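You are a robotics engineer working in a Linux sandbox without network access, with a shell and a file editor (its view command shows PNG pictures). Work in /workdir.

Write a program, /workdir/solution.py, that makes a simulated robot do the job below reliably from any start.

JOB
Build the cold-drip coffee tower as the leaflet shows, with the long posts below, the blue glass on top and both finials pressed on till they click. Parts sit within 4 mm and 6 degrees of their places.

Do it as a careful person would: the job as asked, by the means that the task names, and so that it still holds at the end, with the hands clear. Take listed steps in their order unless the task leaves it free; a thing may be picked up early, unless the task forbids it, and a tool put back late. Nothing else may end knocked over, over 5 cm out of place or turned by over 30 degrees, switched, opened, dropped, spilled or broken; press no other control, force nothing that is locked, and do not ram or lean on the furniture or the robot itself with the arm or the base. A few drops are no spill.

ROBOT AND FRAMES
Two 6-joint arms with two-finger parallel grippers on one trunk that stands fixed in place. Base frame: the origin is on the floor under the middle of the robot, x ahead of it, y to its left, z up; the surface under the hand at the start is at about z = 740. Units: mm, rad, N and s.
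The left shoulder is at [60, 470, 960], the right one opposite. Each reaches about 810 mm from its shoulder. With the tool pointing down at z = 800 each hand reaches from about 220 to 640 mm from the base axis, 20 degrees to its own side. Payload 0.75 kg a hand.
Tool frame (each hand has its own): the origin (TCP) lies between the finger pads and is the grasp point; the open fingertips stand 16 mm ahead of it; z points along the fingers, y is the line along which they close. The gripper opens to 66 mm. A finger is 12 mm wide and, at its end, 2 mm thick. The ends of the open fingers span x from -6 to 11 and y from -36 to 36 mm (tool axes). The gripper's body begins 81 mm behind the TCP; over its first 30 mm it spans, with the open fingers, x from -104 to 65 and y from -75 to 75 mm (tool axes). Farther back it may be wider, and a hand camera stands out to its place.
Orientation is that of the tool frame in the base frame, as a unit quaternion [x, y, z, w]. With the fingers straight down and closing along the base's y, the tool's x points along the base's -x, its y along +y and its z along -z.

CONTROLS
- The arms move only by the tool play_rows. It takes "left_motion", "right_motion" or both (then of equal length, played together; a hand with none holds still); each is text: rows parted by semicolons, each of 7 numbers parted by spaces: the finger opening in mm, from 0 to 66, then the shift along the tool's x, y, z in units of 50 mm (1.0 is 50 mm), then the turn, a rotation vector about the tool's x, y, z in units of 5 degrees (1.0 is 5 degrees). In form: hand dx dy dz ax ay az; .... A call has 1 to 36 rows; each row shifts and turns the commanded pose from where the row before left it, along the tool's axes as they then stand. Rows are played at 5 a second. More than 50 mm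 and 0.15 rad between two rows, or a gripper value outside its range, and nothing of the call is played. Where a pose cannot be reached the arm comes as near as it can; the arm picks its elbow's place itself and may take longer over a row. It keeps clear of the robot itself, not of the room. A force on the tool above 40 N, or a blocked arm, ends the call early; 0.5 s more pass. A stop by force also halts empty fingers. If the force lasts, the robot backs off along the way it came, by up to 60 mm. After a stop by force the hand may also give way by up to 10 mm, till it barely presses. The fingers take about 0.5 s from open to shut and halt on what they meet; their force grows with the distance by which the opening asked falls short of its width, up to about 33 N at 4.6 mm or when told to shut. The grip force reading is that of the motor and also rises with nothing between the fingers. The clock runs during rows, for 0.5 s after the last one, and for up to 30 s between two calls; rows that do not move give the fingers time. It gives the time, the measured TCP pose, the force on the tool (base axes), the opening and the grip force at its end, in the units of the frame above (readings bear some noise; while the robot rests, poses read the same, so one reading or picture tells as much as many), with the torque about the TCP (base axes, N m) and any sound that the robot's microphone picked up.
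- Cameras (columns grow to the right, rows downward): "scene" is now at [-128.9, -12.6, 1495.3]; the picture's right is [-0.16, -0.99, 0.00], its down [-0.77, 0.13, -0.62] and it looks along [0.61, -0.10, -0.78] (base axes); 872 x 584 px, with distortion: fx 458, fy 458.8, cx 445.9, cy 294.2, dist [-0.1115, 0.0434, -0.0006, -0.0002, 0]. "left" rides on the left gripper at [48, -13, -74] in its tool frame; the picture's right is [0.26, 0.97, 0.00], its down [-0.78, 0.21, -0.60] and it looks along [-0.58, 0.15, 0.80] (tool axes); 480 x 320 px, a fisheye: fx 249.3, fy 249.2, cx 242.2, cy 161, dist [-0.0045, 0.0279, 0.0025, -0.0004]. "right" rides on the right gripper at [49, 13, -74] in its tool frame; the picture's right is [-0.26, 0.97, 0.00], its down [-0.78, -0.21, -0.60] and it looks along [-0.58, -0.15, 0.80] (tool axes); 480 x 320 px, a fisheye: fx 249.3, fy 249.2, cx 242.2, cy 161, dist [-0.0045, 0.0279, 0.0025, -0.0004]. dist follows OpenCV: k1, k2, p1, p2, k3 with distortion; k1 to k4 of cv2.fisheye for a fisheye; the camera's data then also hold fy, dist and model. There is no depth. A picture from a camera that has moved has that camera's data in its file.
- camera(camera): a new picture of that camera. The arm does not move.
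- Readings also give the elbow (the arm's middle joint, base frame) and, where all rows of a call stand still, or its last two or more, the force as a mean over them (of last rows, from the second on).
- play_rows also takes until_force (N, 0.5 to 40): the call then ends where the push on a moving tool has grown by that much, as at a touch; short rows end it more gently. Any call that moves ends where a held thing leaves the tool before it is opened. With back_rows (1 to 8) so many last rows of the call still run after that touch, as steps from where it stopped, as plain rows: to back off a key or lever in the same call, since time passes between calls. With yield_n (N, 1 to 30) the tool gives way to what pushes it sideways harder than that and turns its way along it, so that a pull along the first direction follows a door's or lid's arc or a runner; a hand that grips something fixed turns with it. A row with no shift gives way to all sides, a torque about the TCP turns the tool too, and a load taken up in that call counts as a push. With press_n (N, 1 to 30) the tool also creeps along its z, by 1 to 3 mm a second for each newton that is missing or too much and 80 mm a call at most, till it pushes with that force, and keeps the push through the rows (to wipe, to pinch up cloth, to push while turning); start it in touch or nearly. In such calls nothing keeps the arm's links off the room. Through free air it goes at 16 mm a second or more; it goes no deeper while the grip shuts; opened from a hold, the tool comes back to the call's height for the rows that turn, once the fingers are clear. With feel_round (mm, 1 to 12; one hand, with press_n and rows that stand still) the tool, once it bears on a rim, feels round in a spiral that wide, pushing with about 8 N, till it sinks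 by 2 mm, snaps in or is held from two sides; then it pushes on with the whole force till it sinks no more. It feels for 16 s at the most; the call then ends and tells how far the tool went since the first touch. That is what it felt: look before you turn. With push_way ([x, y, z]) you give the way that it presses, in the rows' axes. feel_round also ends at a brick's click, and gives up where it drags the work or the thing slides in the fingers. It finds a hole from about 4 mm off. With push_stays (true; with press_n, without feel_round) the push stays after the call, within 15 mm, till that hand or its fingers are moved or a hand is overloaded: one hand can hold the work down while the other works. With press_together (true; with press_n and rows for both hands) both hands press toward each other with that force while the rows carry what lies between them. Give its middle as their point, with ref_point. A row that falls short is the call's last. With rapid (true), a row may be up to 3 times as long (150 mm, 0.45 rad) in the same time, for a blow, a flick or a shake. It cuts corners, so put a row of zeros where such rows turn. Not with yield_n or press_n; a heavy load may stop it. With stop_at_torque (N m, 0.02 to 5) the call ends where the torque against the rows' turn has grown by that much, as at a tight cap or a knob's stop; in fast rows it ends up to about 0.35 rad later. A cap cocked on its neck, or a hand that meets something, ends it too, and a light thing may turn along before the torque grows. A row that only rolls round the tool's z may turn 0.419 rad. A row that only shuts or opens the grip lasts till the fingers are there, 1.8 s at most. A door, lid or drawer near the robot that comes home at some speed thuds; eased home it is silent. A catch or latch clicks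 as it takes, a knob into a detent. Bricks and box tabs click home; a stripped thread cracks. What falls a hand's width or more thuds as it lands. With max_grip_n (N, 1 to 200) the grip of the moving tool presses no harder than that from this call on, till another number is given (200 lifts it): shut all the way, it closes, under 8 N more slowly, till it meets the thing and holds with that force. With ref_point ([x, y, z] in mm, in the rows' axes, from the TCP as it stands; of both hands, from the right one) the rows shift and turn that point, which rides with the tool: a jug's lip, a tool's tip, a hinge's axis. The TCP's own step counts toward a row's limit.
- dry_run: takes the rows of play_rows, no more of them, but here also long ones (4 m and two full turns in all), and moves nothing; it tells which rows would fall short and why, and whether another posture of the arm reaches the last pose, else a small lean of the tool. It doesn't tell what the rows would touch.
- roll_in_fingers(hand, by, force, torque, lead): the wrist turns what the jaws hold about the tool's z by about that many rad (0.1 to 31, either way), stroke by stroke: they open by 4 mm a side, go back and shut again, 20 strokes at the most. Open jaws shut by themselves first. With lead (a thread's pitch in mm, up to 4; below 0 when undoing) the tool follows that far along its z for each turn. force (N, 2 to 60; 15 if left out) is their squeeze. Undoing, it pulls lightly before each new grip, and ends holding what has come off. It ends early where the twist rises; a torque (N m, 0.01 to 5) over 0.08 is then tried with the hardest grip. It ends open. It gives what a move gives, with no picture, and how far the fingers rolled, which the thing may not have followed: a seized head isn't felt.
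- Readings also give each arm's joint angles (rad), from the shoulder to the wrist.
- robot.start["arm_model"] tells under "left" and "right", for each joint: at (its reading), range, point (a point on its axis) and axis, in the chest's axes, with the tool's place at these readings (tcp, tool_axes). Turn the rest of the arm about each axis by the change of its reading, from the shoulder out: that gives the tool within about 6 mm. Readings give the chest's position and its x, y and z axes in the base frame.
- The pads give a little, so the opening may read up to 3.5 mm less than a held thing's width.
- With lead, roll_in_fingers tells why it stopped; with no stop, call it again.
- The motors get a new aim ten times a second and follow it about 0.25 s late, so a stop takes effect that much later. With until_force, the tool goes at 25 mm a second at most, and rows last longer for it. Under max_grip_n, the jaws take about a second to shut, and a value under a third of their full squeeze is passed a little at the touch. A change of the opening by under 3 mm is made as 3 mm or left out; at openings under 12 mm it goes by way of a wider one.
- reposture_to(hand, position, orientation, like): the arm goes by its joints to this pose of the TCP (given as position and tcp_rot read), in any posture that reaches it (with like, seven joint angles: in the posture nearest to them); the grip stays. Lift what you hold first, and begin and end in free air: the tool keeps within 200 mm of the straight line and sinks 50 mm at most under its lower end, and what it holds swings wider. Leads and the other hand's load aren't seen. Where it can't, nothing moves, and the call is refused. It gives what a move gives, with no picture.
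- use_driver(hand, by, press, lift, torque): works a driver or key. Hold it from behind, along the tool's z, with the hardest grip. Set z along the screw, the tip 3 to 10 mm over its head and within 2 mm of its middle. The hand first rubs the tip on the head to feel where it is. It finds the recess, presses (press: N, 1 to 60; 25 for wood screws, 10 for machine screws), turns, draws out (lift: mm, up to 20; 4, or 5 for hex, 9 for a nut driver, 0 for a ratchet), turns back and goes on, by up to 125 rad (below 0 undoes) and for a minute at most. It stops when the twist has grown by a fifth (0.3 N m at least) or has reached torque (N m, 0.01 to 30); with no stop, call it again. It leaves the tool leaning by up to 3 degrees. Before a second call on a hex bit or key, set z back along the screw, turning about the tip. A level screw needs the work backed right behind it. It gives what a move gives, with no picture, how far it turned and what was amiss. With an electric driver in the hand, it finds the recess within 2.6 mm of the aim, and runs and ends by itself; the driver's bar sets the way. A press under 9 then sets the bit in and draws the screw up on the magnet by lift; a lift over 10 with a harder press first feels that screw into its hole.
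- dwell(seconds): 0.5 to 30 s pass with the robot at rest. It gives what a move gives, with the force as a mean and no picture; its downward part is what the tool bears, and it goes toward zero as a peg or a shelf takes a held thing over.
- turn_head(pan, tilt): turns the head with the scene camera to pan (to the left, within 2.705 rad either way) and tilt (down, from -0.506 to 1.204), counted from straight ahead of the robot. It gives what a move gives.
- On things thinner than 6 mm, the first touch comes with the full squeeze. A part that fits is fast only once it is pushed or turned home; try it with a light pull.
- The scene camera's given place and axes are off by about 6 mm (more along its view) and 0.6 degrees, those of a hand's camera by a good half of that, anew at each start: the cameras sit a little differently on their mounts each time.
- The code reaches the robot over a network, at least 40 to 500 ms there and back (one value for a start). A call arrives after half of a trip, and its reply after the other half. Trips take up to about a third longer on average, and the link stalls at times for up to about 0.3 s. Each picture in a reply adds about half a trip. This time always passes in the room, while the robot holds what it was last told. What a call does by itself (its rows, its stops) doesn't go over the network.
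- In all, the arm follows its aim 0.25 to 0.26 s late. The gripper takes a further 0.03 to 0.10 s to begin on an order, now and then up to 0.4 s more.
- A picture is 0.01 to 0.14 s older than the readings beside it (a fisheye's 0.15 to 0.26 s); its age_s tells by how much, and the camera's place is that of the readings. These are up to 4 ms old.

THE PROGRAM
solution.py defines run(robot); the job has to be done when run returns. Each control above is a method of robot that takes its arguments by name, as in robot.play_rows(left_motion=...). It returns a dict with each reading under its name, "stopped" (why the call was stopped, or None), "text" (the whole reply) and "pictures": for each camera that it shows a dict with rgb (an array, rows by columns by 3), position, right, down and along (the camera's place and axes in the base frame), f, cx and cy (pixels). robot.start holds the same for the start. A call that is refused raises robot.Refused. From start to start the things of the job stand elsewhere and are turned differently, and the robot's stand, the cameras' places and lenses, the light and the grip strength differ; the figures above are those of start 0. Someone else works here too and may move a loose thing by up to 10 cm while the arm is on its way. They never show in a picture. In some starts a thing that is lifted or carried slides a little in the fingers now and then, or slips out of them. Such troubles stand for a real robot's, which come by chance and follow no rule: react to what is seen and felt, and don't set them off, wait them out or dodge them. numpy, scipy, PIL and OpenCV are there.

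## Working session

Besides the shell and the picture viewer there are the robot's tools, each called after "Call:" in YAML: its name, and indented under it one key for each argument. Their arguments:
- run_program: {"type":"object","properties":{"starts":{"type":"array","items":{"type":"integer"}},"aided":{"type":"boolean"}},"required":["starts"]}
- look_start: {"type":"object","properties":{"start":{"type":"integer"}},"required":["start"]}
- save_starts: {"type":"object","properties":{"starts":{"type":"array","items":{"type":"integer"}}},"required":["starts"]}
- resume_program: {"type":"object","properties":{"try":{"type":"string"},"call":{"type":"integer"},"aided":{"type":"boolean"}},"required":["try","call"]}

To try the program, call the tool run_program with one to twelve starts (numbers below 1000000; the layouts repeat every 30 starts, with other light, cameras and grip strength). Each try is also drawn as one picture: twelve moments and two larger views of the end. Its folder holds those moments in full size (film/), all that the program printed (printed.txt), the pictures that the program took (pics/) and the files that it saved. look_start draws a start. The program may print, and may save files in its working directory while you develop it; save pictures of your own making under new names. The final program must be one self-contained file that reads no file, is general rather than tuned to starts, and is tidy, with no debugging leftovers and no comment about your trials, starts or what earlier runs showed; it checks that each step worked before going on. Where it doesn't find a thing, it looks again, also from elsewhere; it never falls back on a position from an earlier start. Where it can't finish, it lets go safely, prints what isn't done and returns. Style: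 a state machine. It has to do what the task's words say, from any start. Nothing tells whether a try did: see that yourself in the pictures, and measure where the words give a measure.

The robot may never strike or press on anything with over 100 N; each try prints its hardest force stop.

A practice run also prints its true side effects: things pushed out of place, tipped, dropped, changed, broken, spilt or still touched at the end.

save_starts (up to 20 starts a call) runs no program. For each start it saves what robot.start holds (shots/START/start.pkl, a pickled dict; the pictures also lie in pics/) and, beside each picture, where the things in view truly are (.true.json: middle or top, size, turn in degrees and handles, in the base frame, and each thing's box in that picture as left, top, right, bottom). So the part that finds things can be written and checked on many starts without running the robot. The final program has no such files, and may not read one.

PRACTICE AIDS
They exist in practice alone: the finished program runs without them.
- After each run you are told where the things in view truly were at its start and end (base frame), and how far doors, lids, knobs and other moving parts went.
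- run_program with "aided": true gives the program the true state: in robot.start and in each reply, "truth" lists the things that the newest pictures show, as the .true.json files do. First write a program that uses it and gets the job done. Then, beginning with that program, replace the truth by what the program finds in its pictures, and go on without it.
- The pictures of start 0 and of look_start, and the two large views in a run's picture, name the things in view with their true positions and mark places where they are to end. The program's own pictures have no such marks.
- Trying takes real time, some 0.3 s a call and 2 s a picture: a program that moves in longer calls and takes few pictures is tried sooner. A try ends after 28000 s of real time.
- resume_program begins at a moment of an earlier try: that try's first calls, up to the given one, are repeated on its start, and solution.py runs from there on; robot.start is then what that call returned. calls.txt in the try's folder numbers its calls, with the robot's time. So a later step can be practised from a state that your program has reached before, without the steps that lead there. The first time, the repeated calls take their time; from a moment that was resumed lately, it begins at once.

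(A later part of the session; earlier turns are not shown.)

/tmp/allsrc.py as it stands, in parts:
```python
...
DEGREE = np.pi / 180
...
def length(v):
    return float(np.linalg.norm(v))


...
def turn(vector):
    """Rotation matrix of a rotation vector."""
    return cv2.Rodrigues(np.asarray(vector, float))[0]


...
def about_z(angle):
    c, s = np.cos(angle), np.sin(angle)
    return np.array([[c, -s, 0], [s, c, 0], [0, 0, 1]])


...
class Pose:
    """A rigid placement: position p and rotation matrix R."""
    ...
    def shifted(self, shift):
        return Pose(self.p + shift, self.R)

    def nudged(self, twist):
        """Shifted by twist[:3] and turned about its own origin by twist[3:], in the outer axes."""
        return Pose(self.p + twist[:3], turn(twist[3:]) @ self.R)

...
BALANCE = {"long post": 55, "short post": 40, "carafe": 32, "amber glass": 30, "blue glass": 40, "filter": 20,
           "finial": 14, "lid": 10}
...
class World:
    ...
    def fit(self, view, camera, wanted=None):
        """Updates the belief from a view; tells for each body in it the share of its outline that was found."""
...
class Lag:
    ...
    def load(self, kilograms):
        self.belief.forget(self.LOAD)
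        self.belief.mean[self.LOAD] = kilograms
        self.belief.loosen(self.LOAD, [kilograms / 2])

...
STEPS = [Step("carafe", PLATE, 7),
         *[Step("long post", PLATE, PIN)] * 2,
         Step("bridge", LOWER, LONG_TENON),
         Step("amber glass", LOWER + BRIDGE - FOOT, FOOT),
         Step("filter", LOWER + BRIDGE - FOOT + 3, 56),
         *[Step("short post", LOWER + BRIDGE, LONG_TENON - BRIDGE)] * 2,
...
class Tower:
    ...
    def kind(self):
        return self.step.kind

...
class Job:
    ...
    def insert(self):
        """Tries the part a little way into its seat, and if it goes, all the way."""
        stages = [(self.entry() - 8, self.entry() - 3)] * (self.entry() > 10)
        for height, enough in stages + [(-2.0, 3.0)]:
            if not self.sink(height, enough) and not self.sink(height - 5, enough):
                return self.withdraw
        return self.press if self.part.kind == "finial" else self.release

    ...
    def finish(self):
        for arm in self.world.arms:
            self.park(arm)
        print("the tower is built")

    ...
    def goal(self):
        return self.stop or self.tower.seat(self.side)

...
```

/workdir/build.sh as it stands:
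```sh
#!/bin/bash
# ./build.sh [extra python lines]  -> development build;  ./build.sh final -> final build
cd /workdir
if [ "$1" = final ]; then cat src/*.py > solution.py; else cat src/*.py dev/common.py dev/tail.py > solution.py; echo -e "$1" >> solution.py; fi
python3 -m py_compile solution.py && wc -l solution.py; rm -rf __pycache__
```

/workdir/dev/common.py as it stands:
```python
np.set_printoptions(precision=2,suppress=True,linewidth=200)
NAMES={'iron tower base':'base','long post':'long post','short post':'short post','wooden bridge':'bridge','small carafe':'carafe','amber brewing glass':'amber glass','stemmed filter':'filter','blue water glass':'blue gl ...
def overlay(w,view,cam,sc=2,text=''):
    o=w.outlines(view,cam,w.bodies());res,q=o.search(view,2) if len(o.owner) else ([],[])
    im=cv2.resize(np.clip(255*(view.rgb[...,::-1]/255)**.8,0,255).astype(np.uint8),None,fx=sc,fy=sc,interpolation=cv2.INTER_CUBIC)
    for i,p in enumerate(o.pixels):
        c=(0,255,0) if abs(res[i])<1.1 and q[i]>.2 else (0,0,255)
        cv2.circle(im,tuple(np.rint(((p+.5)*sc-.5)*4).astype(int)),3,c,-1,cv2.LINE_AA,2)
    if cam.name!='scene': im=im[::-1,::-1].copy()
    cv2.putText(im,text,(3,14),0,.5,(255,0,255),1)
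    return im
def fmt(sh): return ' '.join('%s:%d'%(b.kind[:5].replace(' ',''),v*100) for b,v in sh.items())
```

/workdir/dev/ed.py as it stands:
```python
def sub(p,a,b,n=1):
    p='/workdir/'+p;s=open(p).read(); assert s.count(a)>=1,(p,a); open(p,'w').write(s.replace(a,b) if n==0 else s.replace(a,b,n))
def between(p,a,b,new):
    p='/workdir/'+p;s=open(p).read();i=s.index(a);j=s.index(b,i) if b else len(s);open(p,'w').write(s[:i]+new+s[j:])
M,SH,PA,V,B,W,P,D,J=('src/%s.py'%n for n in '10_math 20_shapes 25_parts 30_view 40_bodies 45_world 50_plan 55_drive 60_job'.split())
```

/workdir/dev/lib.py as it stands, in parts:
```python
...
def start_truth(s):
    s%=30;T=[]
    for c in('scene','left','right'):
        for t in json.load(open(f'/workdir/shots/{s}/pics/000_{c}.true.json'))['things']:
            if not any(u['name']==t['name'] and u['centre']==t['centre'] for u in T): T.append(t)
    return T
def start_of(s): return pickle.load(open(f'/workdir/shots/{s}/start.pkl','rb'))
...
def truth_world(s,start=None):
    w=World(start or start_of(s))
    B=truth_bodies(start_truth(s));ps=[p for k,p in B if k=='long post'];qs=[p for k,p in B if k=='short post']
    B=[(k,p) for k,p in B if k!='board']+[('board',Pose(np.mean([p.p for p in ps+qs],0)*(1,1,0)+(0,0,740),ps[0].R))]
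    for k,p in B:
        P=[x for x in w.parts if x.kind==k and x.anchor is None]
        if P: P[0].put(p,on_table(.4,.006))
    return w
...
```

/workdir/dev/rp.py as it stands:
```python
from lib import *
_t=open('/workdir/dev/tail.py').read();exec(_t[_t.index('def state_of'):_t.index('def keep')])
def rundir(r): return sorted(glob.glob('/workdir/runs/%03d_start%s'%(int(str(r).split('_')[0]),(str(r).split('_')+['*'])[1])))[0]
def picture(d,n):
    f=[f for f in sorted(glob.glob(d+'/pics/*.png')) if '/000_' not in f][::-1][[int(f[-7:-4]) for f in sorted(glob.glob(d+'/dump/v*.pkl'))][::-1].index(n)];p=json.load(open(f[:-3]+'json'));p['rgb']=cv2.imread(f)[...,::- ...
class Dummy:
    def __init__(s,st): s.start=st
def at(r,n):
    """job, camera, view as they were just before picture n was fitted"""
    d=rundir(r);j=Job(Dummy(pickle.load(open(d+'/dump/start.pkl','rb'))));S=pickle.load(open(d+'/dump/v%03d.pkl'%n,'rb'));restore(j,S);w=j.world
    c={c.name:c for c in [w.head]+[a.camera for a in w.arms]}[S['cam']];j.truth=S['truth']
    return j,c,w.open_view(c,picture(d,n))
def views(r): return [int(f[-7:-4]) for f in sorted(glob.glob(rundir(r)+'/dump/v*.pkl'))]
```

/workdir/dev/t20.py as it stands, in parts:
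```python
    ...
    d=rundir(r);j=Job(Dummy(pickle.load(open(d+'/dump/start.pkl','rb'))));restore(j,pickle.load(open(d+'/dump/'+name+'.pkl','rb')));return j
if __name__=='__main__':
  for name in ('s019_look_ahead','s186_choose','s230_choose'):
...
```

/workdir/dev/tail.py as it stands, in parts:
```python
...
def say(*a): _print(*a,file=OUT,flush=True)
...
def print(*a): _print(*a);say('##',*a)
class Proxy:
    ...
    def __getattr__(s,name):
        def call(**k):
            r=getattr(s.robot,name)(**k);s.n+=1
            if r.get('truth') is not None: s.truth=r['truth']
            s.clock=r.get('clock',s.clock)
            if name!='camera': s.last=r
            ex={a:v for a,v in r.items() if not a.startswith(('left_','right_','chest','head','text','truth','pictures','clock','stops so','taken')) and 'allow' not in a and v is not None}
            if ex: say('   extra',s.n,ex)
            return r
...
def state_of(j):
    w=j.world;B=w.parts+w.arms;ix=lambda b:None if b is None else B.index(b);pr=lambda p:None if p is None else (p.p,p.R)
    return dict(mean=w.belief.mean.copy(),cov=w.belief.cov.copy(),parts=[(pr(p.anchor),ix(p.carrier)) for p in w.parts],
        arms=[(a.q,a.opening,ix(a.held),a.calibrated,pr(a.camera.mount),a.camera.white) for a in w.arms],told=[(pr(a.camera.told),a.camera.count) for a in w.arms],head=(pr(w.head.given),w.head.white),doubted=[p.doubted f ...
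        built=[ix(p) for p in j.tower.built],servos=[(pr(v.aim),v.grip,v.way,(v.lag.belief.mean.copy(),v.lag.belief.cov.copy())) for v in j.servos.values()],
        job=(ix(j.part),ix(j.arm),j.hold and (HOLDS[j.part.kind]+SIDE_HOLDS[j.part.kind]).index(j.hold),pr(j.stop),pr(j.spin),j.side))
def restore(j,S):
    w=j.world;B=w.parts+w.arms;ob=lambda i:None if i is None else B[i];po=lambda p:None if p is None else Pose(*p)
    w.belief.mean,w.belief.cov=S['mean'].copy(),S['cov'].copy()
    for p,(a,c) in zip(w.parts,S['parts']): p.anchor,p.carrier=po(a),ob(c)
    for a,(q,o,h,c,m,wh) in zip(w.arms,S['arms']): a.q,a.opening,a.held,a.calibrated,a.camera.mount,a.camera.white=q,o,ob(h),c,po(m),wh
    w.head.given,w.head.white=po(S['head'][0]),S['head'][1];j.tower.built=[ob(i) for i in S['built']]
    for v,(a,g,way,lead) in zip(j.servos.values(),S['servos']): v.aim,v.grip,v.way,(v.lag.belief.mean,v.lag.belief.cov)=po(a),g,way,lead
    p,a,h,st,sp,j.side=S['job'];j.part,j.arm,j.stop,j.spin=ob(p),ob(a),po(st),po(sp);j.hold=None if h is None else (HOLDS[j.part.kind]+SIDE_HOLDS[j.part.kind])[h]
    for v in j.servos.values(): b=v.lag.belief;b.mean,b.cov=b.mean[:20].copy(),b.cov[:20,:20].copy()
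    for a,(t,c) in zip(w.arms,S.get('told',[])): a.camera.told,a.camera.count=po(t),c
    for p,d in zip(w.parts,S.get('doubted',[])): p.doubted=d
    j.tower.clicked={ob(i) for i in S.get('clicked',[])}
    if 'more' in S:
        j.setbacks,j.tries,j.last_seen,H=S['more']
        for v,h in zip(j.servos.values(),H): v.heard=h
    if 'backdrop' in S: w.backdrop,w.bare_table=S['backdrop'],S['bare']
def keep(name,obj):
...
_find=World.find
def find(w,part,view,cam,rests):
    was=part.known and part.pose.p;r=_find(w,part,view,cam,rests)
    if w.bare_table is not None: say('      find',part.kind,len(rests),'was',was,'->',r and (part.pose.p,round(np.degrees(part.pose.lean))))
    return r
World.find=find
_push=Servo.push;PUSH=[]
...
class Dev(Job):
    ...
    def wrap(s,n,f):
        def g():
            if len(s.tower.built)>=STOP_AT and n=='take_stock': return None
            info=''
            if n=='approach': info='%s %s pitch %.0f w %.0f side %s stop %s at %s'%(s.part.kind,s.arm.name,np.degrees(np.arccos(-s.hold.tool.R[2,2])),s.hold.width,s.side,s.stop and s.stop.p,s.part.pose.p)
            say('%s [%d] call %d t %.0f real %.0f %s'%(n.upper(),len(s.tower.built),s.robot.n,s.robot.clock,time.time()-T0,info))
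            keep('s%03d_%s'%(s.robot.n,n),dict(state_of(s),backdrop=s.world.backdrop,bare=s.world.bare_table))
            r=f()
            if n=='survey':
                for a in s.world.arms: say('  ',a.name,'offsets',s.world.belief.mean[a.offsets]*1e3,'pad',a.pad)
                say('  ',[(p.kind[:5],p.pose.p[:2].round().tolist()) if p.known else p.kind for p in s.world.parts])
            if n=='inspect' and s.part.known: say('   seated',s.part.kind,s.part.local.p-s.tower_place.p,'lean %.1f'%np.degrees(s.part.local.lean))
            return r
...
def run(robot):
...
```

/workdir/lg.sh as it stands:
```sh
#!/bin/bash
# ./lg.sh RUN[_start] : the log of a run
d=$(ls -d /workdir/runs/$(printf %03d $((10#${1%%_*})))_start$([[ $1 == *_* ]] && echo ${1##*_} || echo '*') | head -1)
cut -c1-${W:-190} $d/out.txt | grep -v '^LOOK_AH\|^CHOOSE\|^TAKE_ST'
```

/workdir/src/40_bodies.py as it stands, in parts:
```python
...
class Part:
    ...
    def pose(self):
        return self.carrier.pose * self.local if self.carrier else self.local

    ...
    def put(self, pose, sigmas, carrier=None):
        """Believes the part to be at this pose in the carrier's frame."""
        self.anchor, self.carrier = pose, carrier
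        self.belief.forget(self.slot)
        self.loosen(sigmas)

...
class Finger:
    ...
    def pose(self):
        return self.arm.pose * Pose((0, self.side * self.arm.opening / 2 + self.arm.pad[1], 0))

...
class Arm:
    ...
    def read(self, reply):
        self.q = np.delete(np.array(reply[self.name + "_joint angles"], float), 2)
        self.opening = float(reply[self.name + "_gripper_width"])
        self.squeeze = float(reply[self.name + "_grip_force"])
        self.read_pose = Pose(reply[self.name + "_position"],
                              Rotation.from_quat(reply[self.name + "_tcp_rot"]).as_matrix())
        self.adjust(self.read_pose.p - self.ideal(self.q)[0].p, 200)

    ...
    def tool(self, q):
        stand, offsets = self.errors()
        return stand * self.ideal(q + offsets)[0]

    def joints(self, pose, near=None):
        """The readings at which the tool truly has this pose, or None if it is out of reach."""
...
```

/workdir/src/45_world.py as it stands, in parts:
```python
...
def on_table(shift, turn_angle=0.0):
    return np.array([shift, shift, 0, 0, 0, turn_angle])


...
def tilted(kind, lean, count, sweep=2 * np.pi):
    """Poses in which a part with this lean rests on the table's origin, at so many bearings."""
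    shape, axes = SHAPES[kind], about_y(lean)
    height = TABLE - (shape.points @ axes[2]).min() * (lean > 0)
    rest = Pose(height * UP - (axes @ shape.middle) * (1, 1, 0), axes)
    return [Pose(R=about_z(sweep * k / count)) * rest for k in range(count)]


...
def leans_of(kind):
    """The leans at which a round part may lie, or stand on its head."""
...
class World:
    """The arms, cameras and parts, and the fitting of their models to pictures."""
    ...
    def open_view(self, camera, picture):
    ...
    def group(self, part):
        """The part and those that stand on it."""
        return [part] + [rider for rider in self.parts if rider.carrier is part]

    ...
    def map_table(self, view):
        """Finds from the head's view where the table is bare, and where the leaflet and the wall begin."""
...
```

```bash
cd /workdir && export OMP_NUM_THREADS=1 && cat > /tmp/e.py <<'EOF'
import sys; sys.path.insert(0,'/workdir/dev')
from ed import *
T='dev/tail.py'
sub(T,"SIDE_HOLDS[j.part.kind]","FALLEN_HOLDS.get(j.part.kind,[])",0)
sub(T,"more=(j.setbacks,j.tries,j.last_seen,[v.heard for v in j.servos.values()]),","more=(j.setbacks,j.tries,None,[v.heard for v in j.servos.values()]),trace=[p.trace for p in w.parts],searched=[(ix(p),x) for p,x in j.searched],")
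sub(T,"j.setbacks,j.tries,j.last_seen,H=S['more']","j.setbacks,j.tries,_,H=S['more']")
sub(T,"    if 'backdrop' in S: w.backdrop,w.bare_table=S['backdrop'],S['bare']","""    for p,t in zip(w.parts,S.get('trace',[])): p.trace=t
    j.searched=[(ob(i),x) for i,x in S.get('searched',[])]
    if 'backdrop' in S: w.backdrop,w.bare_table=S['backdrop'],S['bare'];w.beyond=cKDTree(S.get('beyond',S['backdrop']))""")
sub(T,"backdrop=s.world.backdrop,bare=s.world.bare_table))","backdrop=s.world.backdrop,bare=s.world.bare_table,beyond=s.world.beyond.data))")
between(T,"def find(w,part","World.find=find","""def find(w,part,view,cam,share,fallen):
    was=part.known and part.pose.p;t0=time.process_time();r=_find(w,part,view,cam,share,fallen)
    if w.bare_table is not None: say('      find',part.kind,cam.name,'fallen',fallen,'was',was,'%d -> %d'%(100*share,100*r),r>share and (part.pose.p,round(np.degrees(part.pose.lean))),'cpu %.1f'%(time.process_time()-t0))
    return r
""")
sub('dev/rp.py',"restore(j,S);w=j.world\n","restore(j,S);w=j.world\n    L=sorted(glob.glob(d+'/dump/s*_*.pkl'));L=[f for f in L if 'start.pkl' not in f[-10:]];Z=pickle.load(open(L[-1],'rb'));w.backdrop,w.bare_table=Z['backdrop'],Z['bare'];w.beyond=cKDTree(Z.get('beyond',Z['backdrop']))\n")
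EOF
python3 /tmp/e.py
cat > dev/fake.py <<'EOF'
"""Runs the state machine against a faultless kinematic robot, with the eyes stubbed.
fake.py MODE n...   MODE: plain | moved | fallen"""
from lib import *
from multiprocessing import Pool
class Fake:
    class Refused(Exception): pass
    def __init__(s,start):
        s.start=start;s.r=dict(start);s.w=World(start);s.cmd={a.name:a.read_pose for a in s.w.arms};s.rows=0;s.calls=0;s.pics=0
    def turn_head(s,**k): pass
    def play_rows(s,**k):
        for a in s.w.arms:
            m=k.get(a.name+'_motion')
            if not m: continue
            for row in m.split(';'):
                v=np.array(row.split(),float);assert length(v[1:4])<=1.001 and length(v[4:])*5*DEGREE<.151
                s.cmd[a.name]=s.cmd[a.name]*Pose(v[1:4]*50,turn(v[4:]*5*DEGREE));s.rows+=1
                q=a.joints(s.cmd[a.name],a.q)
                if q is None: s.job.notes.append('IKFAIL');continue
                if np.abs(q-a.q).max()>.45: s.job.notes.append('JUMP%.1f'%np.abs(q-a.q).max())
                a.q=q
            p=a.tool(a.q);s.r=dict(s.r);s.calls+=1
            s.r.update({a.name+'_position':p.p,a.name+'_tcp_rot':Rotation.from_matrix(p.R).as_quat(),a.name+'_joint angles':np.insert(a.q,2,0),a.name+'_gripper_width':v[0] if v[0]>0 else s.job.hold.width,'stopped':None,'heard':'snap'})
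        if s.calls>1500: raise RuntimeError('endless')
        return s.r
def free_at(w,p,pose):
    old=p.anchor,p.carrier;p.anchor,p.carrier=pose,None
    mine=np.vstack([g.pose.out(g.shape.skin) for g in w.group(p)]);G=w.group(p);p.anchor,p.carrier=old
    T=cKDTree(np.vstack([w.backdrop]+[o.pose.out(o.shape.skin) for o in w.parts if o not in G and o.known and o.carrier not in w.arms]))
    return T.query(mine)[0].min()>4 and mine[:,0].min()>215 and mine[:,0].max()<720 and np.abs(mine[:,1]).max()<540
class Blind(Job):
    def __init__(s,robot,n,mode):
        super().__init__(robot);robot.job=s;s.n=n;s.notes=[];s.mode=mode;s.rng=np.random.default_rng(n);s.event=None
        for v in s.servos.values(): v.lag.belief.mean*=0;v.lag.belief.cov*=0;v.lag.load=lambda k:0
        w=s.world;w.fit=lambda *a,**k:{p:1 for p in w.parts};w.map_table=lambda v:s.map();w.find=s.find
        s.when=s.rng.integers(13)
        if mode=='fallen':
            while STEPS[s.when].kind=='bridge': s.when=s.rng.integers(13)
    def snap(s,c): s.robot.pics+=1
    def scan(s,c):
        s.robot.pics+=1
        for p in s.world.parts:
            if p.known: p.doubted=False
    def find(s,*a,**k):
        w=s.world
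        if w.base.known: return
        for p,t in zip(w.parts,truth_world(s.n).parts):
            if t.carrier is None: p.put(t.pose,on_table(0))
        if s.n>=30:
            for a in w.arms:
                e=s.rng.normal(size=6)*[0.012,0.009,0.009,0.035,0.022,0.03];w.belief.mean[a.offsets]=e
    def map(s):
        w=s.world;t=truth_world(s.n);v=t.open_view(t.head,start_of(s.n%30)['pictures']['scene']);t.fit(v,t.head);t.map_table(v)
        w.bare_table=t.bare_table;w.backdrop=t.backdrop
        for t in start_truth(s.n):
            if 'leaf' in t['name']:
                P=Pose([*t['centre'][:2],740],about_z(np.radians(t['yaw']+90)))
                w.backdrop=P.out([(-100+.4*z,y,z) for z in range(0,280,12) for y in range(-210,211,10)])
    def press(s):
        s.servos[s.arm].heard='';return super().press()
    def read_fix(s): pass
    def begin(s,plan,side=None):
        w,p,R=s.world,plan.part,s.rng
        if s.mode!='plain' and not s.event and len(s.tower.built)>=s.when:
            if s.mode=='moved':
                if p.carrier: p=p.carrier
                if not s.tower.built and R.random()<.7: p=w.base
                for _ in range(200):
                    a=R.random()*6.283;pose=p.pose.nudged(np.r_[R.uniform(30,100)*np.array([np.cos(a),np.sin(a),0]),0,0,R.normal()*.3])
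                    if free_at(w,p,pose): break
                else: return super().begin(plan,side)
            elif p.kind in BALANCE:
                for _ in range(400):
                    lean=R.choice(leans_of(p.kind));pose=tilted(p.kind,lean,36)[R.integers(36)].shifted(np.r_[p.pose.p[:2]+R.normal(size=2)*50,0])
                    if free_at(w,p,pose): break
                else: return super().begin(plan,side)
            else: return super().begin(plan,side)
            s.event='<<%s %s at %s lean %.0f top %.0f>>'%(s.mode,p.kind,pose.p[:2].round(),np.degrees(pose.lean),np.degrees(np.arctan2(pose.R[1,2],pose.R[0,2])));s.notes.append(s.event)
            p.put(pose,on_table(0));return s.take_stock
        return super().begin(plan,side)
    def let_go(s,pose,sig,car):
        super().let_go(pose,sig,car)
        p=s.part
        if p.kind=='lid' and .5<pose.lean<1: p.put(Pose(np.r_[pose.p[:2],740]),on_table(0))
    def approach(s):
        r=super().approach();h=s.hold
        s.notes.append('%s:%s%d%s'%(s.part.kind[:3],s.arm.name[0].upper(),round(np.degrees(np.arccos(-h.tool.R[2,2]))),('~%d'%np.degrees(s.stop.lean) if s.stop else '')+'r'*(h.width==11.8)));return r
    def post(s,o,b):
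        r=super().post(o,b)
        d=length(o.camera.pose.p-s.goal().p)
        if not r or d>330: s.notes.append('(obs %s %.0f)'%(r,d))
        return r
def job(a):
    mode,n=a
    t0=time.time();r=Fake(start_of(n%30));j=Blind(r,n,mode)
    import io,contextlib,traceback
    with contextlib.redirect_stdout(io.StringIO()) as o:
        try: j.run()
        except Exception: print('EXC',traceback.format_exc()[-600:])
    out=o.getvalue().replace('the tower is built','').strip().split('\n')
    out=' | '.join(x for i,x in enumerate(out) if i==0 or x!=out[i-1])
    return '%s%d t%.0f sim%.0f pics%d %s %s'%('FAIL '*(len(j.tower.built)<13),n,time.time()-t0,r.rows*.2+r.calls*.8,r.pics,' '.join(j.notes[:45]),out[:700])
if __name__=='__main__':
    a=sys.argv[2:];N=range(*map(int,a[0].split(':'))) if ':' in a[0] else map(int,a)
    for x in Pool(2).imap(job,[(sys.argv[1],n) for n in N],1): print(x,flush=True)
EOF
cd dev && timeout 570 python3 fake.py plain 0:30
```

```text
0 t65 sim470 pics184 car:R10 lon:L20~0 lon:R30 (obs True 406) lon:L40 bri:R15 amb:R20 fil:R20 sho:L45 sho:L30~0 sho:R20 (obs True 400) bri:R30r fin:R40 fin:R20 blu:R50 lid:R30 
1 t74 sim400 pics172 car:R50 lon:L30 lon:L30 bri:L15 (obs True 396) amb:L40 fil:R55 sho:L30 sho:L30 bri:L45 fin:L40 fin:L20 blu:R65 lid:L30 
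2 t88 sim425 pics172 car:R20 lon:R60 (obs False 851) lon:L45 bri:R15 (obs True 505) amb:R20 fil:R30 sho:R40 (obs True 397) sho:R40 bri:R15 fin:R10 fin:R0 blu:R20 lid:R10 
3 t77 sim418 pics178 blu:R30~0 car:R10 lon:L50 lon:L30 bri:R0 amb:R20 fil:R20 sho:L30 sho:L55 bri:L45 fin:R30 fin:R30 blu:R30 lid:R20 
4 t68 sim463 pics178 car:R20 lon:R55 (obs False 823) lon:L30 bri:R0 amb:R20 fil:R30 sho:R40 sho:R40 bri:L15~0 bri:R15 (obs True 393) fin:R10 fin:L45 blu:R10 lid:R20 
5 t104 sim403 pics172 car:R10 lon:L30 lon:L30 bri:R30 amb:R10 fil:R10 sho:L30 sho:L40 bri:L15r fin:R40 fin:R10 blu:R20 lid:R20 
6 t84 sim501 pics196 amb:R30~0 car:R10 lon:L30~0 lon:R30 (obs True 393) lon:L40 bri:R15 amb:R20 fil:R20 sho:L30~0 sho:R20 sho:L40 bri:L0~0 bri:R15 fin:R45 fin:R20 blu:R30 lid:R40 
7 t57 sim434 pics178 car:R20 lon:L50 lon:L30 bri:R30 amb:R30 fil:R40 sho:L60 sho:L40 bri:L0~0 bri:R30 fin:R55 fin:R40 blu:R50 lid:R50 
8 t105 sim435 pics178 car:R10 lon:L20 lon:L40 bri:L30 amb:R30 fil:R10 sho:L45 sho:L30 bri:L30~0r bri:R0 fin:R30 fin:R20 blu:R20 lid:R20 
9 t82 sim486 pics190 car:R20 lon:L40~0 lon:R30 lon:L50 bri:R15 amb:R20 fil:R30 sho:L45~0 sho:R40 sho:L55 bri:L15~0 bri:R30 fin:R50 fin:R20 blu:R45 lid:R55 
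10 t84 sim533 pics196 car:R20 lon:L30~0 lon:R20 lon:L30~0 lon:R20 (obs True 400) bri:R15r amb:R10 fil:R40 (obs True 411) sho:R50 (obs True 393) sho:L30~0 sho:R20 (obs True 393) bri:L15~0 bri:R15r fin:R20 fin:R45 blu:R20 lid:R45 (obs True 394) 
11 t70 sim486 pics190 car:R45 lon:L30~0 lon:R50 lon:L50 bri:R30r amb:R50 fil:R45 sho:L20~0 sho:R55 sho:L55 bri:L15~0 bri:R45 fin:R55 (obs True 397) fin:R30 blu:R50 lid:R50 
12 t87 sim480 pics190 sho:R60~0 car:R10 lon:L40~0 lon:R30 lon:L45 bri:R30 amb:R20 fil:R20 sho:R50 IKFAIL IKFAIL IKFAIL IKFAIL IKFAIL sho:L75 IKFAIL IKFAIL IKFAIL JUMP0.6 bri:L0~0 bri:R15 fin:R50 fin:R20 blu:R45 lid:R50 
```

```bash
cd /workdir && pkill -f fake.py; ./build.sh ""
```

```text
2351 solution.py
```

Call:
run_program:
  starts: [1,4,12,15]
  aided: true

```text
start 1: the program ran to its end; ended at 824 s after 407 calls; force stops 0; side effects: none; picture: runs/037_start1/film.png
truly, at the start (base frame, mm): iron tower base middle [538.0, 94.0, 759.0], turned -157.0 degrees; long post middle [592.0, 385.0, 817.0], turned -71.0 degrees; short post middle [625.0, 291.0, 797.0], turned -71.0 degrees; wooden bridge middle [322.0, 333.0, 746.0], turned 105.0 degrees; long post middle [608.0, 338.0, 817.0], turned -71.0 degrees; short post middle [641.0, 243.0, 797.0], turned -71.0 degrees; wooden bridge middle [481.0, 331.0, 746.0], turned -85.0 degrees; small carafe middle [608.0, -275.0, 778.0], turned -179.0 degrees; amber brewing glass middle [386.0, -134.0, 769.0], turned -14.0 degrees; stemmed filter middle [441.0, -325.0, 774.0], turned 101.0 degrees; blue water glass middle [581.0, -86.0, 780.0], turned -54.0 degrees; wooden lid middle [363.0, 22.0, 755.0], turned 29.0 degrees; brass finial middle [312.0, 157.0, 752.0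], turned -140.0 degrees; brass finial middle [455.0, -89.0, 752.0], turned 172.0 degrees; peg board middle [617.0, 314.0, 752.0], turned -71.0 degrees
truly, at the end (base frame, mm): iron tower base middle [538.0, 94.0, 759.0], turned -157.0 degrees; short post middle [601.0, 121.0, 924.0], turned -85.0 degrees; wooden bridge middle [539.0, 94.0, 954.0], turned 23.0 degrees; long post middle [476.0, 67.0, 827.0], turned -103.0 degrees; short post middle [476.0, 67.0, 924.0], turned -92.0 degrees; wooden bridge middle [539.0, 93.0, 871.0], turned 23.0 degrees; small carafe middle [539.0, 95.0, 798.0], turned -83.0 degrees; amber brewing glass middle [539.0, 93.0, 886.0], turned 16.0 degrees; blue water glass middle [576.0, 16.0, 777.0], turned -46.0 degrees; wooden lid middle [363.0, 22.0, 755.0], turned 29.0 degrees; brass finial middle [476.0, 67.0, 973.0], turned -92.0 degrees; brass finial middle [601.0, 121.0, 973.0], turned -177.0 degrees
trouble: the right arm stopped: stopped in row 6 (right hand): the held thing left the tool; the commanded pose is now the measured one
trouble: cannot find the blue glass
trouble: the blue glass is not where it was
trouble: 66.1 is not a number from 0 to 66
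trouble: 66.1 is not a number from 0 to 66
not done: blue glass, lid

start 4: the program ran to its end; ended at 677 s after 390 calls; force stops 0; side effects: none; picture: runs/037_start4/film.png
truly, at the start (base frame, mm): iron tower base middle [436.0, -151.0, 759.0], turned -94.0 degrees; long post middle [407.0, 208.0, 817.0], turned -59.0 degrees; short post middle [459.0, 122.0, 797.0], turned -59.0 degrees; wooden bridge middle [290.0, -87.0, 746.0], turned -90.0 degrees; long post middle [433.0, 165.0, 817.0], turned -59.0 degrees; short post middle [485.0, 79.0, 797.0], turned -59.0 degrees; wooden bridge middle [631.0, 153.0, 746.0], turned -64.0 degrees; small carafe middle [578.0, -216.0, 778.0], turned 96.0 degrees; amber brewing glass middle [515.0, -503.0, 769.0], turned 147.0 degrees; stemmed filter middle [293.0, 121.0, 774.0], turned 4.0 degrees; blue water glass middle [344.0, -324.0, 780.0], turned 134.0 degrees; wooden lid middle [551.0, -385.0, 755.0], turned 78.0 degrees; brass finial middle [306.0, 240.0, 752.0], turned -98.0 degrees; brass finial middle [331.0, -208.0, 752.0], turned -173.0 degrees; peg board middle [446.0, 143.0, 752.0], turned -59.0 degrees
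truly, at the end (base frame, mm): iron tower base middle [436.0, -151.0, 759.0], turned -94.0 degrees; long post middle [441.0, -83.0, 827.0], turned -51.0 degrees; short post middle [433.0, -219.0, 924.0], turned -87.0 degrees; wooden bridge middle [437.0, -150.0, 871.0], turned -93.0 degrees; long post middle [432.0, -219.0, 827.0], turned -70.0 degrees; short post middle [441.0, -83.0, 924.0], turned -76.0 degrees; wooden bridge middle [437.0, -150.0, 954.0], turned -94.0 degrees; small carafe middle [436.0, -152.0, 798.0], turned 111.0 degrees; amber brewing glass middle [437.0, -151.0, 886.0], turned -168.0 degrees; stemmed filter middle [438.0, -151.0, 895.0], turned -17.0 degrees; blue water glass middle [437.0, -150.0, 980.0], turned 146.0 degrees; wooden lid middle [436.0, -151.0, 1028.0], turned 111.0 degrees; brass finial middle [433.0, -219.0, 973.0], turned -144.0 degrees; brass finial middle [441.0, -83.0, 973.0], turned 167.0 degrees; juice beaker middle [395.0, 805.0, 773.0], turned -90.0 degrees
the tower is built

start 12: the program ran to its end; ended at 765 s after 428 calls; force stops 0; side effects: none; picture: runs/037_start12/film.png
truly, at the start (base frame, mm): iron tower base middle [527.0, -82.0, 759.0], turned -175.0 degrees; long post middle [674.0, 125.0, 817.0], turned -91.0 degrees; short post middle [672.0, 25.0, 797.0], turned -91.0 degrees; wooden bridge middle [342.0, 156.0, 746.0], turned -96.0 degrees; long post middle [673.0, 75.0, 817.0], turned -91.0 degrees; short post middle [671.0, -25.0, 797.0], turned -91.0 degrees; wooden bridge middle [502.0, 111.0, 746.0], turned -73.0 degrees; small carafe middle [384.0, -283.0, 778.0], turned -5.0 degrees; amber brewing glass middle [621.0, -405.0, 769.0], turned -112.0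 degrees; stemmed filter middle [355.0, -106.0, 774.0], turned -95.0 degrees; blue water glass middle [436.0, -415.0, 780.0], turned -90.0 degrees; wooden lid middle [527.0, -236.0, 755.0], turned -102.0 degrees; brass finial middle [342.0, -12.0, 752.0], turned -35.0 degrees; brass finial middle [591.0, -273.0, 752.0], turned -99.0 degrees; peg board middle [673.0, 50.0, 752.0], turned -91.0 degrees
truly, at the end (base frame, mm): iron tower base middle [527.0, -82.0, 759.0], turned -175.0 degrees; long post middle [595.0, -77.0, 827.0], turned -157.0 degrees; short post middle [459.0, -88.0, 924.0], turned -121.0 degrees; wooden bridge middle [527.0, -83.0, 871.0], turned -175.0 degrees; long post middle [459.0, -88.0, 827.0], turned -120.0 degrees; short post middle [595.0, -76.0, 924.0], turned -97.0 degrees; wooden bridge middle [527.0, -83.0, 954.0], turned -175.0 degrees; small carafe middle [526.0, -82.0, 798.0], turned 6.0 degrees; amber brewing glass middle [527.0, -83.0, 886.0], turned -77.0 degrees; stemmed filter middle [528.0, -82.0, 895.0], turned -108.0 degrees; blue water glass middle [528.0, -82.0, 980.0], turned -55.0 degrees; wooden lid middle [528.0, -82.0, 1028.0], turned -85.0 degrees; brass finial middle [595.0, -76.0, 973.0], turned -61.0 degrees; brass finial middle [459.0, -88.0, 974.0], turned -75.0 degrees; juice beaker middle [445.0, 805.0, 773.0], turned -90.0 degrees
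the tower is built

start 15: the program ran to its end; ended at 668 s after 388 calls; force stops 0; side effects: none; picture: runs/037_start15/film.png
truly, at the start (base frame, mm): iron tower base middle [497.0, -92.0, 759.0], turned -92.0 degrees; long post middle [635.0, 57.0, 817.0], turned -95.0 degrees; short post middle [625.0, -42.0, 797.0], turned -95.0 degrees; wooden bridge middle [311.0, 86.0, 746.0], turned 69.0 degrees; long post middle [630.0, 8.0, 817.0], turned -95.0 degrees; short post middle [621.0, -92.0, 797.0], turned -95.0 degrees; wooden bridge middle [480.0, 153.0, 746.0], turned -82.0 degrees; small carafe middle [522.0, -260.0, 778.0], turned -110.0 degrees; amber brewing glass middle [465.0, -392.0, 769.0], turned -108.0 degrees; stemmed filter middle [388.0, -114.0, 774.0], turned -14.0 degrees; blue water glass middle [663.0, -195.0, 780.0], turned 78.0 degrees; wooden lid middle [348.0, -346.0, 755.0], turned 142.0 degrees; brass finial middle [314.0, -155.0, 752.0], turned 52.0 degrees; brass finial middle [402.0, -231.0, 752.0], turned -66.0 degrees; peg board middle [628.0, -17.0, 752.0], turned -95.0 degrees
truly, at the end (base frame, mm): iron tower base middle [497.0, -92.0, 759.0], turned -92.0 degrees; long post middle [500.0, -24.0, 827.0], turned -110.0 degrees; short post middle [500.0, -24.0, 924.0], turned -27.0 degrees; wooden bridge middle [497.0, -92.0, 871.0], turned 88.0 degrees; long post middle [495.0, -160.0, 827.0], turned -179.0 degrees; short post middle [495.0, -160.0, 924.0], turned -140.0 degrees; wooden bridge middle [498.0, -92.0, 954.0], turned -92.0 degrees; small carafe middle [498.0, -92.0, 798.0], turned -94.0 degrees; amber brewing glass middle [498.0, -92.0, 886.0], turned -61.0 degrees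; stemmed filter middle [499.0, -92.0, 895.0], turned -22.0 degrees; blue water glass middle [500.0, -92.0, 980.0], turned 106.0 degrees; wooden lid middle [499.0, -92.0, 1028.0], turned 153.0 degrees; brass finial middle [500.0, -24.0, 973.0], turned 57.0 degrees; brass finial middle [495.0, -160.0, 973.0], turned -32.0 degrees; juice beaker middle [395.0, 755.0, 773.0], turned -90.0 degrees; auger middle [390.0, 845.0, 778.0], turned -90.0 degrees
the tower is built
```

```bash
cd /workdir && ./lg.sh 37_1 | awk '/APPROACH \[11\]/{f=1} f' | head -150
```

```text
APPROACH [11] call 316 t 567 real 1170 blue glass right pitch 65 w 58 side 0 stop None at [587.7 -83.5 740. ]
   317 574s mv R to [ 544. -115.  828.] err [-1.7  0.4  1.1] dq [ 2 -6  5 -2  3  2] F [-3 -2  4] w 66.1 g 0
   318 look R blue  96 | err [6.7 2.5 0. ] tilt 0 | mean 94 of 7 
   319 577s mv R to [565. -99. 815.] err [-1.3 -0.1  0.7] dq [ 1 -4  6 -2 -4 -1] F [-5 -4  4] w 66.1 g 0
   320 look R blue  97 | err [6.6 2.5 0. ] tilt 0 | mean 94 of 6 
   321 580s mv R to [584. -86. 804.] err [-0.2  0.5  0.1] dq [ 1  0  0  2 -2 -5] F [-6 -3  4] w 66.1 g 0
GRASP [11] call 321 t 580 real 1185 
   323 583s mv R to [584. -86. 829.] err [-0.1  0.  -2.3] dq [ 0  5 -2 -5  0  0] F [ 6  5 -6] w 59.7 g 32
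   324 look R blue  89 | err [ 6.3  1.8 -0.2] tilt 0 | mean 94 of 6 
CARRY [11] call 324 t 583 real 1191 
   325 586s mv L to [ 488.  167. 1010.] err [ 0.6  0.2 -1. ] dq [ -3   3   0  13   2 -15] F [ 7 -4  0] w 66.1 g 0
   extra 326 {'stopped': 'stopped in row 6 (right hand): the held thing left the tool; the commanded pose is now the measured one', 'stopped in row 6 (right hand)': 'the held thing left the 
   326 589s mv R to [ 544.   93. 1048.] err [ 38.8 -92.6 -44.2] dq [ -67 -192  482 -270 -358  316] F [1 1 0] w 0.0 g 19
## trouble: the right arm stopped: stopped in row 6 (right hand): the held thing left the tool; the commanded pose is now the measured one
RECOVER [11] call 326 t 589 real 1204 
   328 592s mv R to [ 559.  -26. 1022.] err [ 1.1 -0.  15. ] dq [ -1 -16  -8   9  -6 -11] F [ 8  5 -2] w 66.1 g 0
   329 look R  | mean 89 of 5 
      find blue glass right fallen True was False 0 -> 0 False cpu 0.1
   330 look S  | mean 96 of 14 
      find blue glass scene fallen True was False 0 -> 74 (array([604.9,  72.5, 769. ]), 90) cpu 1.3
COMB [11] call 330 t 592 real 1213 
   331 599s mv L to [502. 142. 940.] err [-0.6 -1.2 -5.9] dq [ 2 12 -2  0  0 -2] F [-7  5 -1] w 66.1 g 0
   332 look L blue  -1 | err [19.8 17.6 -8.1] tilt 62 | mean 90 of 15 short:40
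      find blue glass left fallen True was [604.9  72.5 769. ] 0 -> 0 False cpu 0.1
   333 603s mv R to [ 529. -148.  879.] err [ 4.6  1.6 11.9] dq [  0 -15 -11   0  -2  12] F [0 0 2] w 66.1 g 0
   334 look R blue  33 | err [19.8 17.6 -8.1] tilt 62 | mean 82 of 15 blue:33
      find base right fallen False was [545.4  95.7 740. ] 61 -> 61 False cpu 4.0
      seek blue glass 33 -> 49 moved [-6.7  9.2  3.2] turned 9.2
      seek blue glass 38 -> 58 moved [ 12.5 -10.1   3.3] turned 27.7
      find blue glass right fallen True was [598.2  81.7 772.2] 49 -> 49 False cpu 2.8
   335 look S blue  48 | err [13.9 27.9 -0.2] tilt 62 | mean 84 of 13 blue:48 finge:25
      seek blue glass 48 -> 74 moved [ -0.6 -10.2   0.6] turned 6.9
      find blue glass scene fallen True was [598.3  72.4 772.8] 74 -> 74 False cpu 1.3
COMB [11] call 335 t 603 real 1249 
   336 619s mv R to [ 529. -186.  867.] err [-0.7 -0.3  1.7] dq [ 1 -8 10 -3 -9 -1] F [ 1  0 -4] w 66.1 g 0
   337 look R blue  -1 | err [ 8.7 19.2  1.3] tilt 62 | mean 93 of 4 
      find blue glass right fallen True was [598.3  72.4 772.8] 0 -> 0 False cpu 0.7
   338 625s mv L to [405. -27. 937.] err [-2.2 -1.3 -5.9] dq [  1  11  -5  15   4 -14] F [ 2 -1  3] w 66.1 g 0
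   339 look L blue  52 | err [ 5.  18.9  5.3] tilt 62 | mean 90 of 11 blue:52
      find blue glass left fallen True was [595.5  71.5 775.5] 52 -> 52 False cpu 2.3
   340 634s mv L to [ 230.  520. 1020.] err [-0.1  1.8 -0.8] dq [ -3   5   0  -6  -1 -13] F [4 2 2] w 66.1 g 0
   341 638s mv R to [ 230. -520. 1020.] err [-2.6  1.3 -0.9] dq [ -2 -11   9   3   1  -3] F [ 4 -1  2] w 66.1 g 0
   342 look S blue  80 | err [ 4.6 18.9  5.7] tilt 62 | mean 90 of 14 
      find blue glass scene fallen True was [595.7  71.2 775.2] 80 -> 80 False cpu 1.2
COMB [11] call 342 t 638 real 1285 
   343 644s mv L to [358. 111. 868.] err [-3.6  0.1 -3.8] dq [ 6  5  5 -1  1  6] F [-3  5  1] w 66.1 g 0
   344 look L blue  24 | err [ 4.6 18.9  5.7] tilt 62 | mean 87 of 11 blue:24
      find blue glass left fallen True was [595.7  71.2 775.2] 24 -> 24 False cpu 1.7
   345 look S  | mean 87 of 10 
      find blue glass scene fallen True was False 0 -> 75 (array([614.2,  60.8, 768.9]), 90) cpu 1.2
COMB [11] call 345 t 644 real 1301 
   346 654s mv R to [ 349. -203.  867.] err [-0.4  0.9  1. ] dq [ 4 -2 -2 -5  3  5] F [-3 -3  1] w 66.1 g 0
   347 look R blue  41 | err [19.2  9.6 -7.9] tilt 62 | mean 85 of 12 base:46 blue:41
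      find base right fallen False was [545.3  95.8 740. ] 46 -> 46 False cpu 4.1
      seek blue glass 41 -> 55 moved [-8.  11.2  8.8] turned 3.5
      seek blue glass 36 -> 55 moved [-0.1 -4.6 -0.7] turned 7.1
      find blue glass right fallen True was [606.2  72.  777.7] 55 -> 55 False cpu 1.7
   348 look S blue  72 | err [ 8.3 15.7  3. ] tilt 62 | mean 87 of 10 
      find blue glass scene fallen True was [601.1  67.9 778. ] 72 -> 72 False cpu 1.2
COMB [11] call 348 t 654 real 1333 
   349 668s mv L to [525. 254. 868.] err [-0.6  0.3 -4.2] dq [ 1  8  2 -3 -4  1] F [2 0 3] w 66.1 g 0
   350 look L blue  -1 | err [ 8.3 15.7  3. ] tilt 62 | mean 92 of 7 
      find blue glass left fallen True was [601.1  67.9 778. ] 0 -> 0 False cpu 0.1
   351 look S blue  69 | err [ 8.5 16.   2.6] tilt 62 | mean 89 of 12 
      find blue glass scene fallen True was [601.   68.4 777.1] 69 -> 69 False cpu 1.3
COMB [11] call 351 t 668 real 1348 
   352 674s mv L to [342. 270. 868.] err [-2.  -0.4 -1.9] dq [ 5  5 -2 -2  9  4] F [ 5 -3 -1] w 66.1 g 0
   353 look L blue  75 | err [ 8.4 16.   2.7] tilt 62 | mean 89 of 13 
      find blue glass left fallen True was [600.8  68.4 777.4] 75 -> 75 False cpu 1.2
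   354 look S blue  65 | err [ 8.6 16.3  2.4] tilt 62 | mean 90 of 13 
      find blue glass scene fallen True was [600.8  68.8 776.7] 65 -> 65 False cpu 1.3
COMB [11] call 354 t 674 real 1362 
   355 682s mv R to [ 520. -340.  867.] err [-0.5  0.8 -1.7] dq [ 0  3  2  6 -4 -6] F [-6 -1  1] w 66.1 g 0
   356 look R blue  -1 | err [ 8.6 16.3  2.4] tilt 62 | mean 100 of 2 
      find blue glass right fallen True was [600.8  68.8 776.7] 0 -> 0 False cpu 0.2
   357 look S blue  69 | err [ 8.7 16.5  2.2] tilt 62 | mean 93 of 11 
      find blue glass scene fallen True was [600.9  69.  776.2] 69 -> 69 False cpu 0.9
COMB [11] call 357 t 682 real 1373 
   358 688s mv L to [203. 108. 883.] err [-1.5 -0.  -1.5] dq [ 1  4  0  7  2 -5] F [-2  6  0] w 66.1 g 0
   359 look L blue  -1 | err [ 8.7 16.5  2.2] tilt 62 | mean 92 of 4 
      find blue glass left fallen True was [600.9  69.  776.2] 0 -> 0 False cpu 1.2
   360 look S blue  75 | err [ 8.9 16.7  2. ] tilt 62 | mean 87 of 11 finge:28
      find blue glass scene fallen True was [600.9  69.2 775.7] 75 -> 75 False cpu 1.3
COMB [11] call 360 t 688 real 1387 
   361 695s mv R to [ 333. -352.  867.] err [ 1.  -0.3  0.3] dq [ -5   1  -1   7  -2 -13] F [ 4  2 -2] w 66.1 g 0
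   362 look R blue  -1 | err [ 8.9 16.7  2. ] tilt 62 | mean 100 of 2 
      find blue glass right fallen True was [600.9  69.2 775.7] 0 -> 0 False cpu 0.1
   363 look S blue  72 | err [ 9.  16.8  1.9] tilt 62 | mean 86 of 13 finge:50
      find blue glass scene fallen True was [601.   69.3 775.3] 72 -> 72 False cpu 1.3
COMB [11] call 363 t 695 real 1398 
   364 702s mv R to [ 196. -206.  882.] err [-0.1  1.  -1. ] dq [ 2  5 -1 -1 -4  6] F [-1 -4  0] w 66.1 g 0
   365 look R blue  65 | err [ 9.2 16.8  1.7] tilt 62 | mean 78 of 10 finge:50 finge:24
      seek blue glass 38 -> 59 moved [-7.8  9.8  1.3] turned 14.2
      seek blue glass 61 -> 74 moved [ 0.5 -0.2  7.8] turned 7.9
      find blue glass right fallen True was [600.9  69.4 775.4] 65 -> 65 False cpu 3.0
   366 look S blue  73 | err [ 9.2 16.8  1.6] tilt 62 | mean 84 of 12 finge:35 finge:37
      find blue glass scene fallen True was [600.9  69.5 775.1] 73 -> 73 False cpu 1.4
COMB [11] call 366 t 702 real 1417 
   367 712s mv L to [519. 405. 868.] err [-0.5  0.9 -2.1] dq [ 0  3  3 -8 -3  2] F [-4  1  1] w 66.1 g 0
   368 look L blue  -1 | err [ 9.2 16.8  1.6] tilt 62 | mean 96 of 4 
      find blue glass left fallen True was [600.9  69.5 775.1] 0 -> 0 False cpu 0.1
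   369 look S blue  77 | err [ 9.3 16.9  1.4] tilt 62 | mean 87 of 11 finge:29
      find blue glass scene fallen True was [601.   69.6 774.7] 77 -> 77 False cpu 1.3
COMB [11] call 369 t 712 real 1430 
   370 720s mv L to [189. 278. 883.] err [ 0.3  1.6 -0.9] dq [-11   0   3  10   1 -14] F [ 2 -4 -1] w 66.1 g 0
   371 look L blue  -1 | err [ 9.3 16.9  1.4] tilt 62 | mean 80 of 9 amber:23 finge:57
      find blue glass left fallen True was [601.   69.6 774.7] 0 -> 77 (array([677.3, -33.2, 768.8]), 90) cpu 1.5
   372 look S blue  2 | err [ 73.5 -20.5  -8.3] tilt 62 | mean 81 of 12 blue:2 finge:52
      find blue glass scene fallen True was [677.3 -33.2 768.8] 2 -> 66 (array([616.4,  58.9, 768.9]), 89) cpu 1.2
COMB [11] call 372 t 720 real 1446 
   373 728s mv L to [329. 411. 868.] err [ 0.6  1.  -0.3] dq [ -4   2  -1   1  -2 -10] F [0 0 4] w 66.1 g 0
   374 look L blue  -1 | err [19.3  8.9 -7.7] tilt 62 | mean 98 of 3 
      find blue glass left fallen True was [616.4  58.9 768.9] 0 -> 0 False cpu 0.1
   375 look S blue  71 | err [19.2  8.8 -7.8] tilt 62 | mean 88 of 12 finge:58
      find blue glass scene fallen True was [615.9  59.  768.8] 71 -> 71 False cpu 1.3
COMB [11] call 375 t 728 real 1458 
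   376 735s mv R to [ 162. -306.  883.] err [-0.   0.4  1.4] dq [ -4  -6  -2   6   3 -13] F [2 5 0] w 66.1 g 0
   377 look R blue  -1 | err [19.2  8.8 -7.8] tilt 62 | mean 95 of 2 
      find blue glass right fallen True was [615.9  59.  768.8] 0 -> 0 False cpu 1.6
   378 look S blue  66 | err [19.1  8.7 -7.8] tilt 62 | mean 90 of 11 
      find blue glass scene fallen True was [615.6  59.1 768.8] 66 -> 66 False cpu 1.3
COMB [11] call 378 t 735 real 1473 
   379 744s mv R to [ 538. -439.  867.] err [-0.2 -2.1 -1. ] dq [ -7   0   3   8  -6 -13] F [-4  0  2] w 66.1 g 0
   380 look R blue  -1 | err [19.1  8.7 -7.8] tilt 62 | mean 100 of 2 
      find blue glass right fallen True was [615.6  59.1 768.8] 0 -> 0 False cpu 0.1
   381 look S blue  71 | err [19.1  8.7 -7.9] tilt 62 | mean 92 of 13 
      find blue glass scene fallen True was [615.5  59.2 768.7] 71 -> 71 False cpu 1.4
COMB [11] call 381 t 744 real 1486 
   382 750s mv R to [ 329. -485.  867.] err [0.8 0.5 0.8] dq [ 4  0 -4 -6  4  8] F [ 5  0 -2] w 66.1 g 0
   383 look R blue  -1 | err [19.1  8.7 -7.9] tilt 62 | mean 100 of 2 
      find blue glass right fallen True was [615.5  59.2 768.7] 0 -> 0 False cpu 0.1
   384 look S blue  66 | err [19.2  8.7 -7.9] tilt 62 | mean 90 of 11 
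      find blue glass scene fallen True was [615.5  59.2 768.7] 66 -> 66 False cpu 1.1
COMB [11] call 384 t 750 real 1498 
   385 758s mv L to [241. 478. 883.] err [-0.7 -0.7 -1.4] dq [ 4  5  2  0 -2  1] F [ 3  0 -1] w 66.1 g 0
   386 look L blue  -1 | err [19.2  8.7 -7.9] tilt 62 | mean 92 of 6 finge:58
      find blue glass left fallen True was [615.5  59.2 768.7] 0 -> 0 False cpu 0.1
   387 look S blue  68 | err [19.2  8.7 -8. ] tilt 62 | mean 91 of 12 
      find blue glass scene fallen True was [615.4  59.2 768.7] 68 -> 68 False cpu 1.4
COMB [11] call 387 t 758 real 1512 
   388 765s mv R to [ 239. -421.  882.] err [-0.3  0.4  1.2] dq [ 6 -2 -3 -2  8  2] F [ 0  0 -3] w 66.1 g 0
   389 look R blue  -1 | err [19.2  8.7 -8. ] tilt 62 | mean 80 of 2 
      find blue glass right fallen True was [615.4  59.2 768.7] 0 -> 0 False cpu 0.1
   390 look S blue  69 | err [19.2  8.7 -8. ] tilt 62 | mean 90 of 13 
      find blue glass scene fallen True was [615.4  59.2 768.6] 69 -> 69 False cpu 1.2
COMB [11] call 390 t 765 real 1524 
## trouble: cannot find the blue glass
RECOVER [11] call 390 t 765 real 1524 
   391 look S blue  69 | err [19.2  8.7 -8.1] tilt 62 | mean 93 of 13 
      find blue glass scene fallen True was [615.4  59.3 768.6] 69 -> 69 False cpu 1.1
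```

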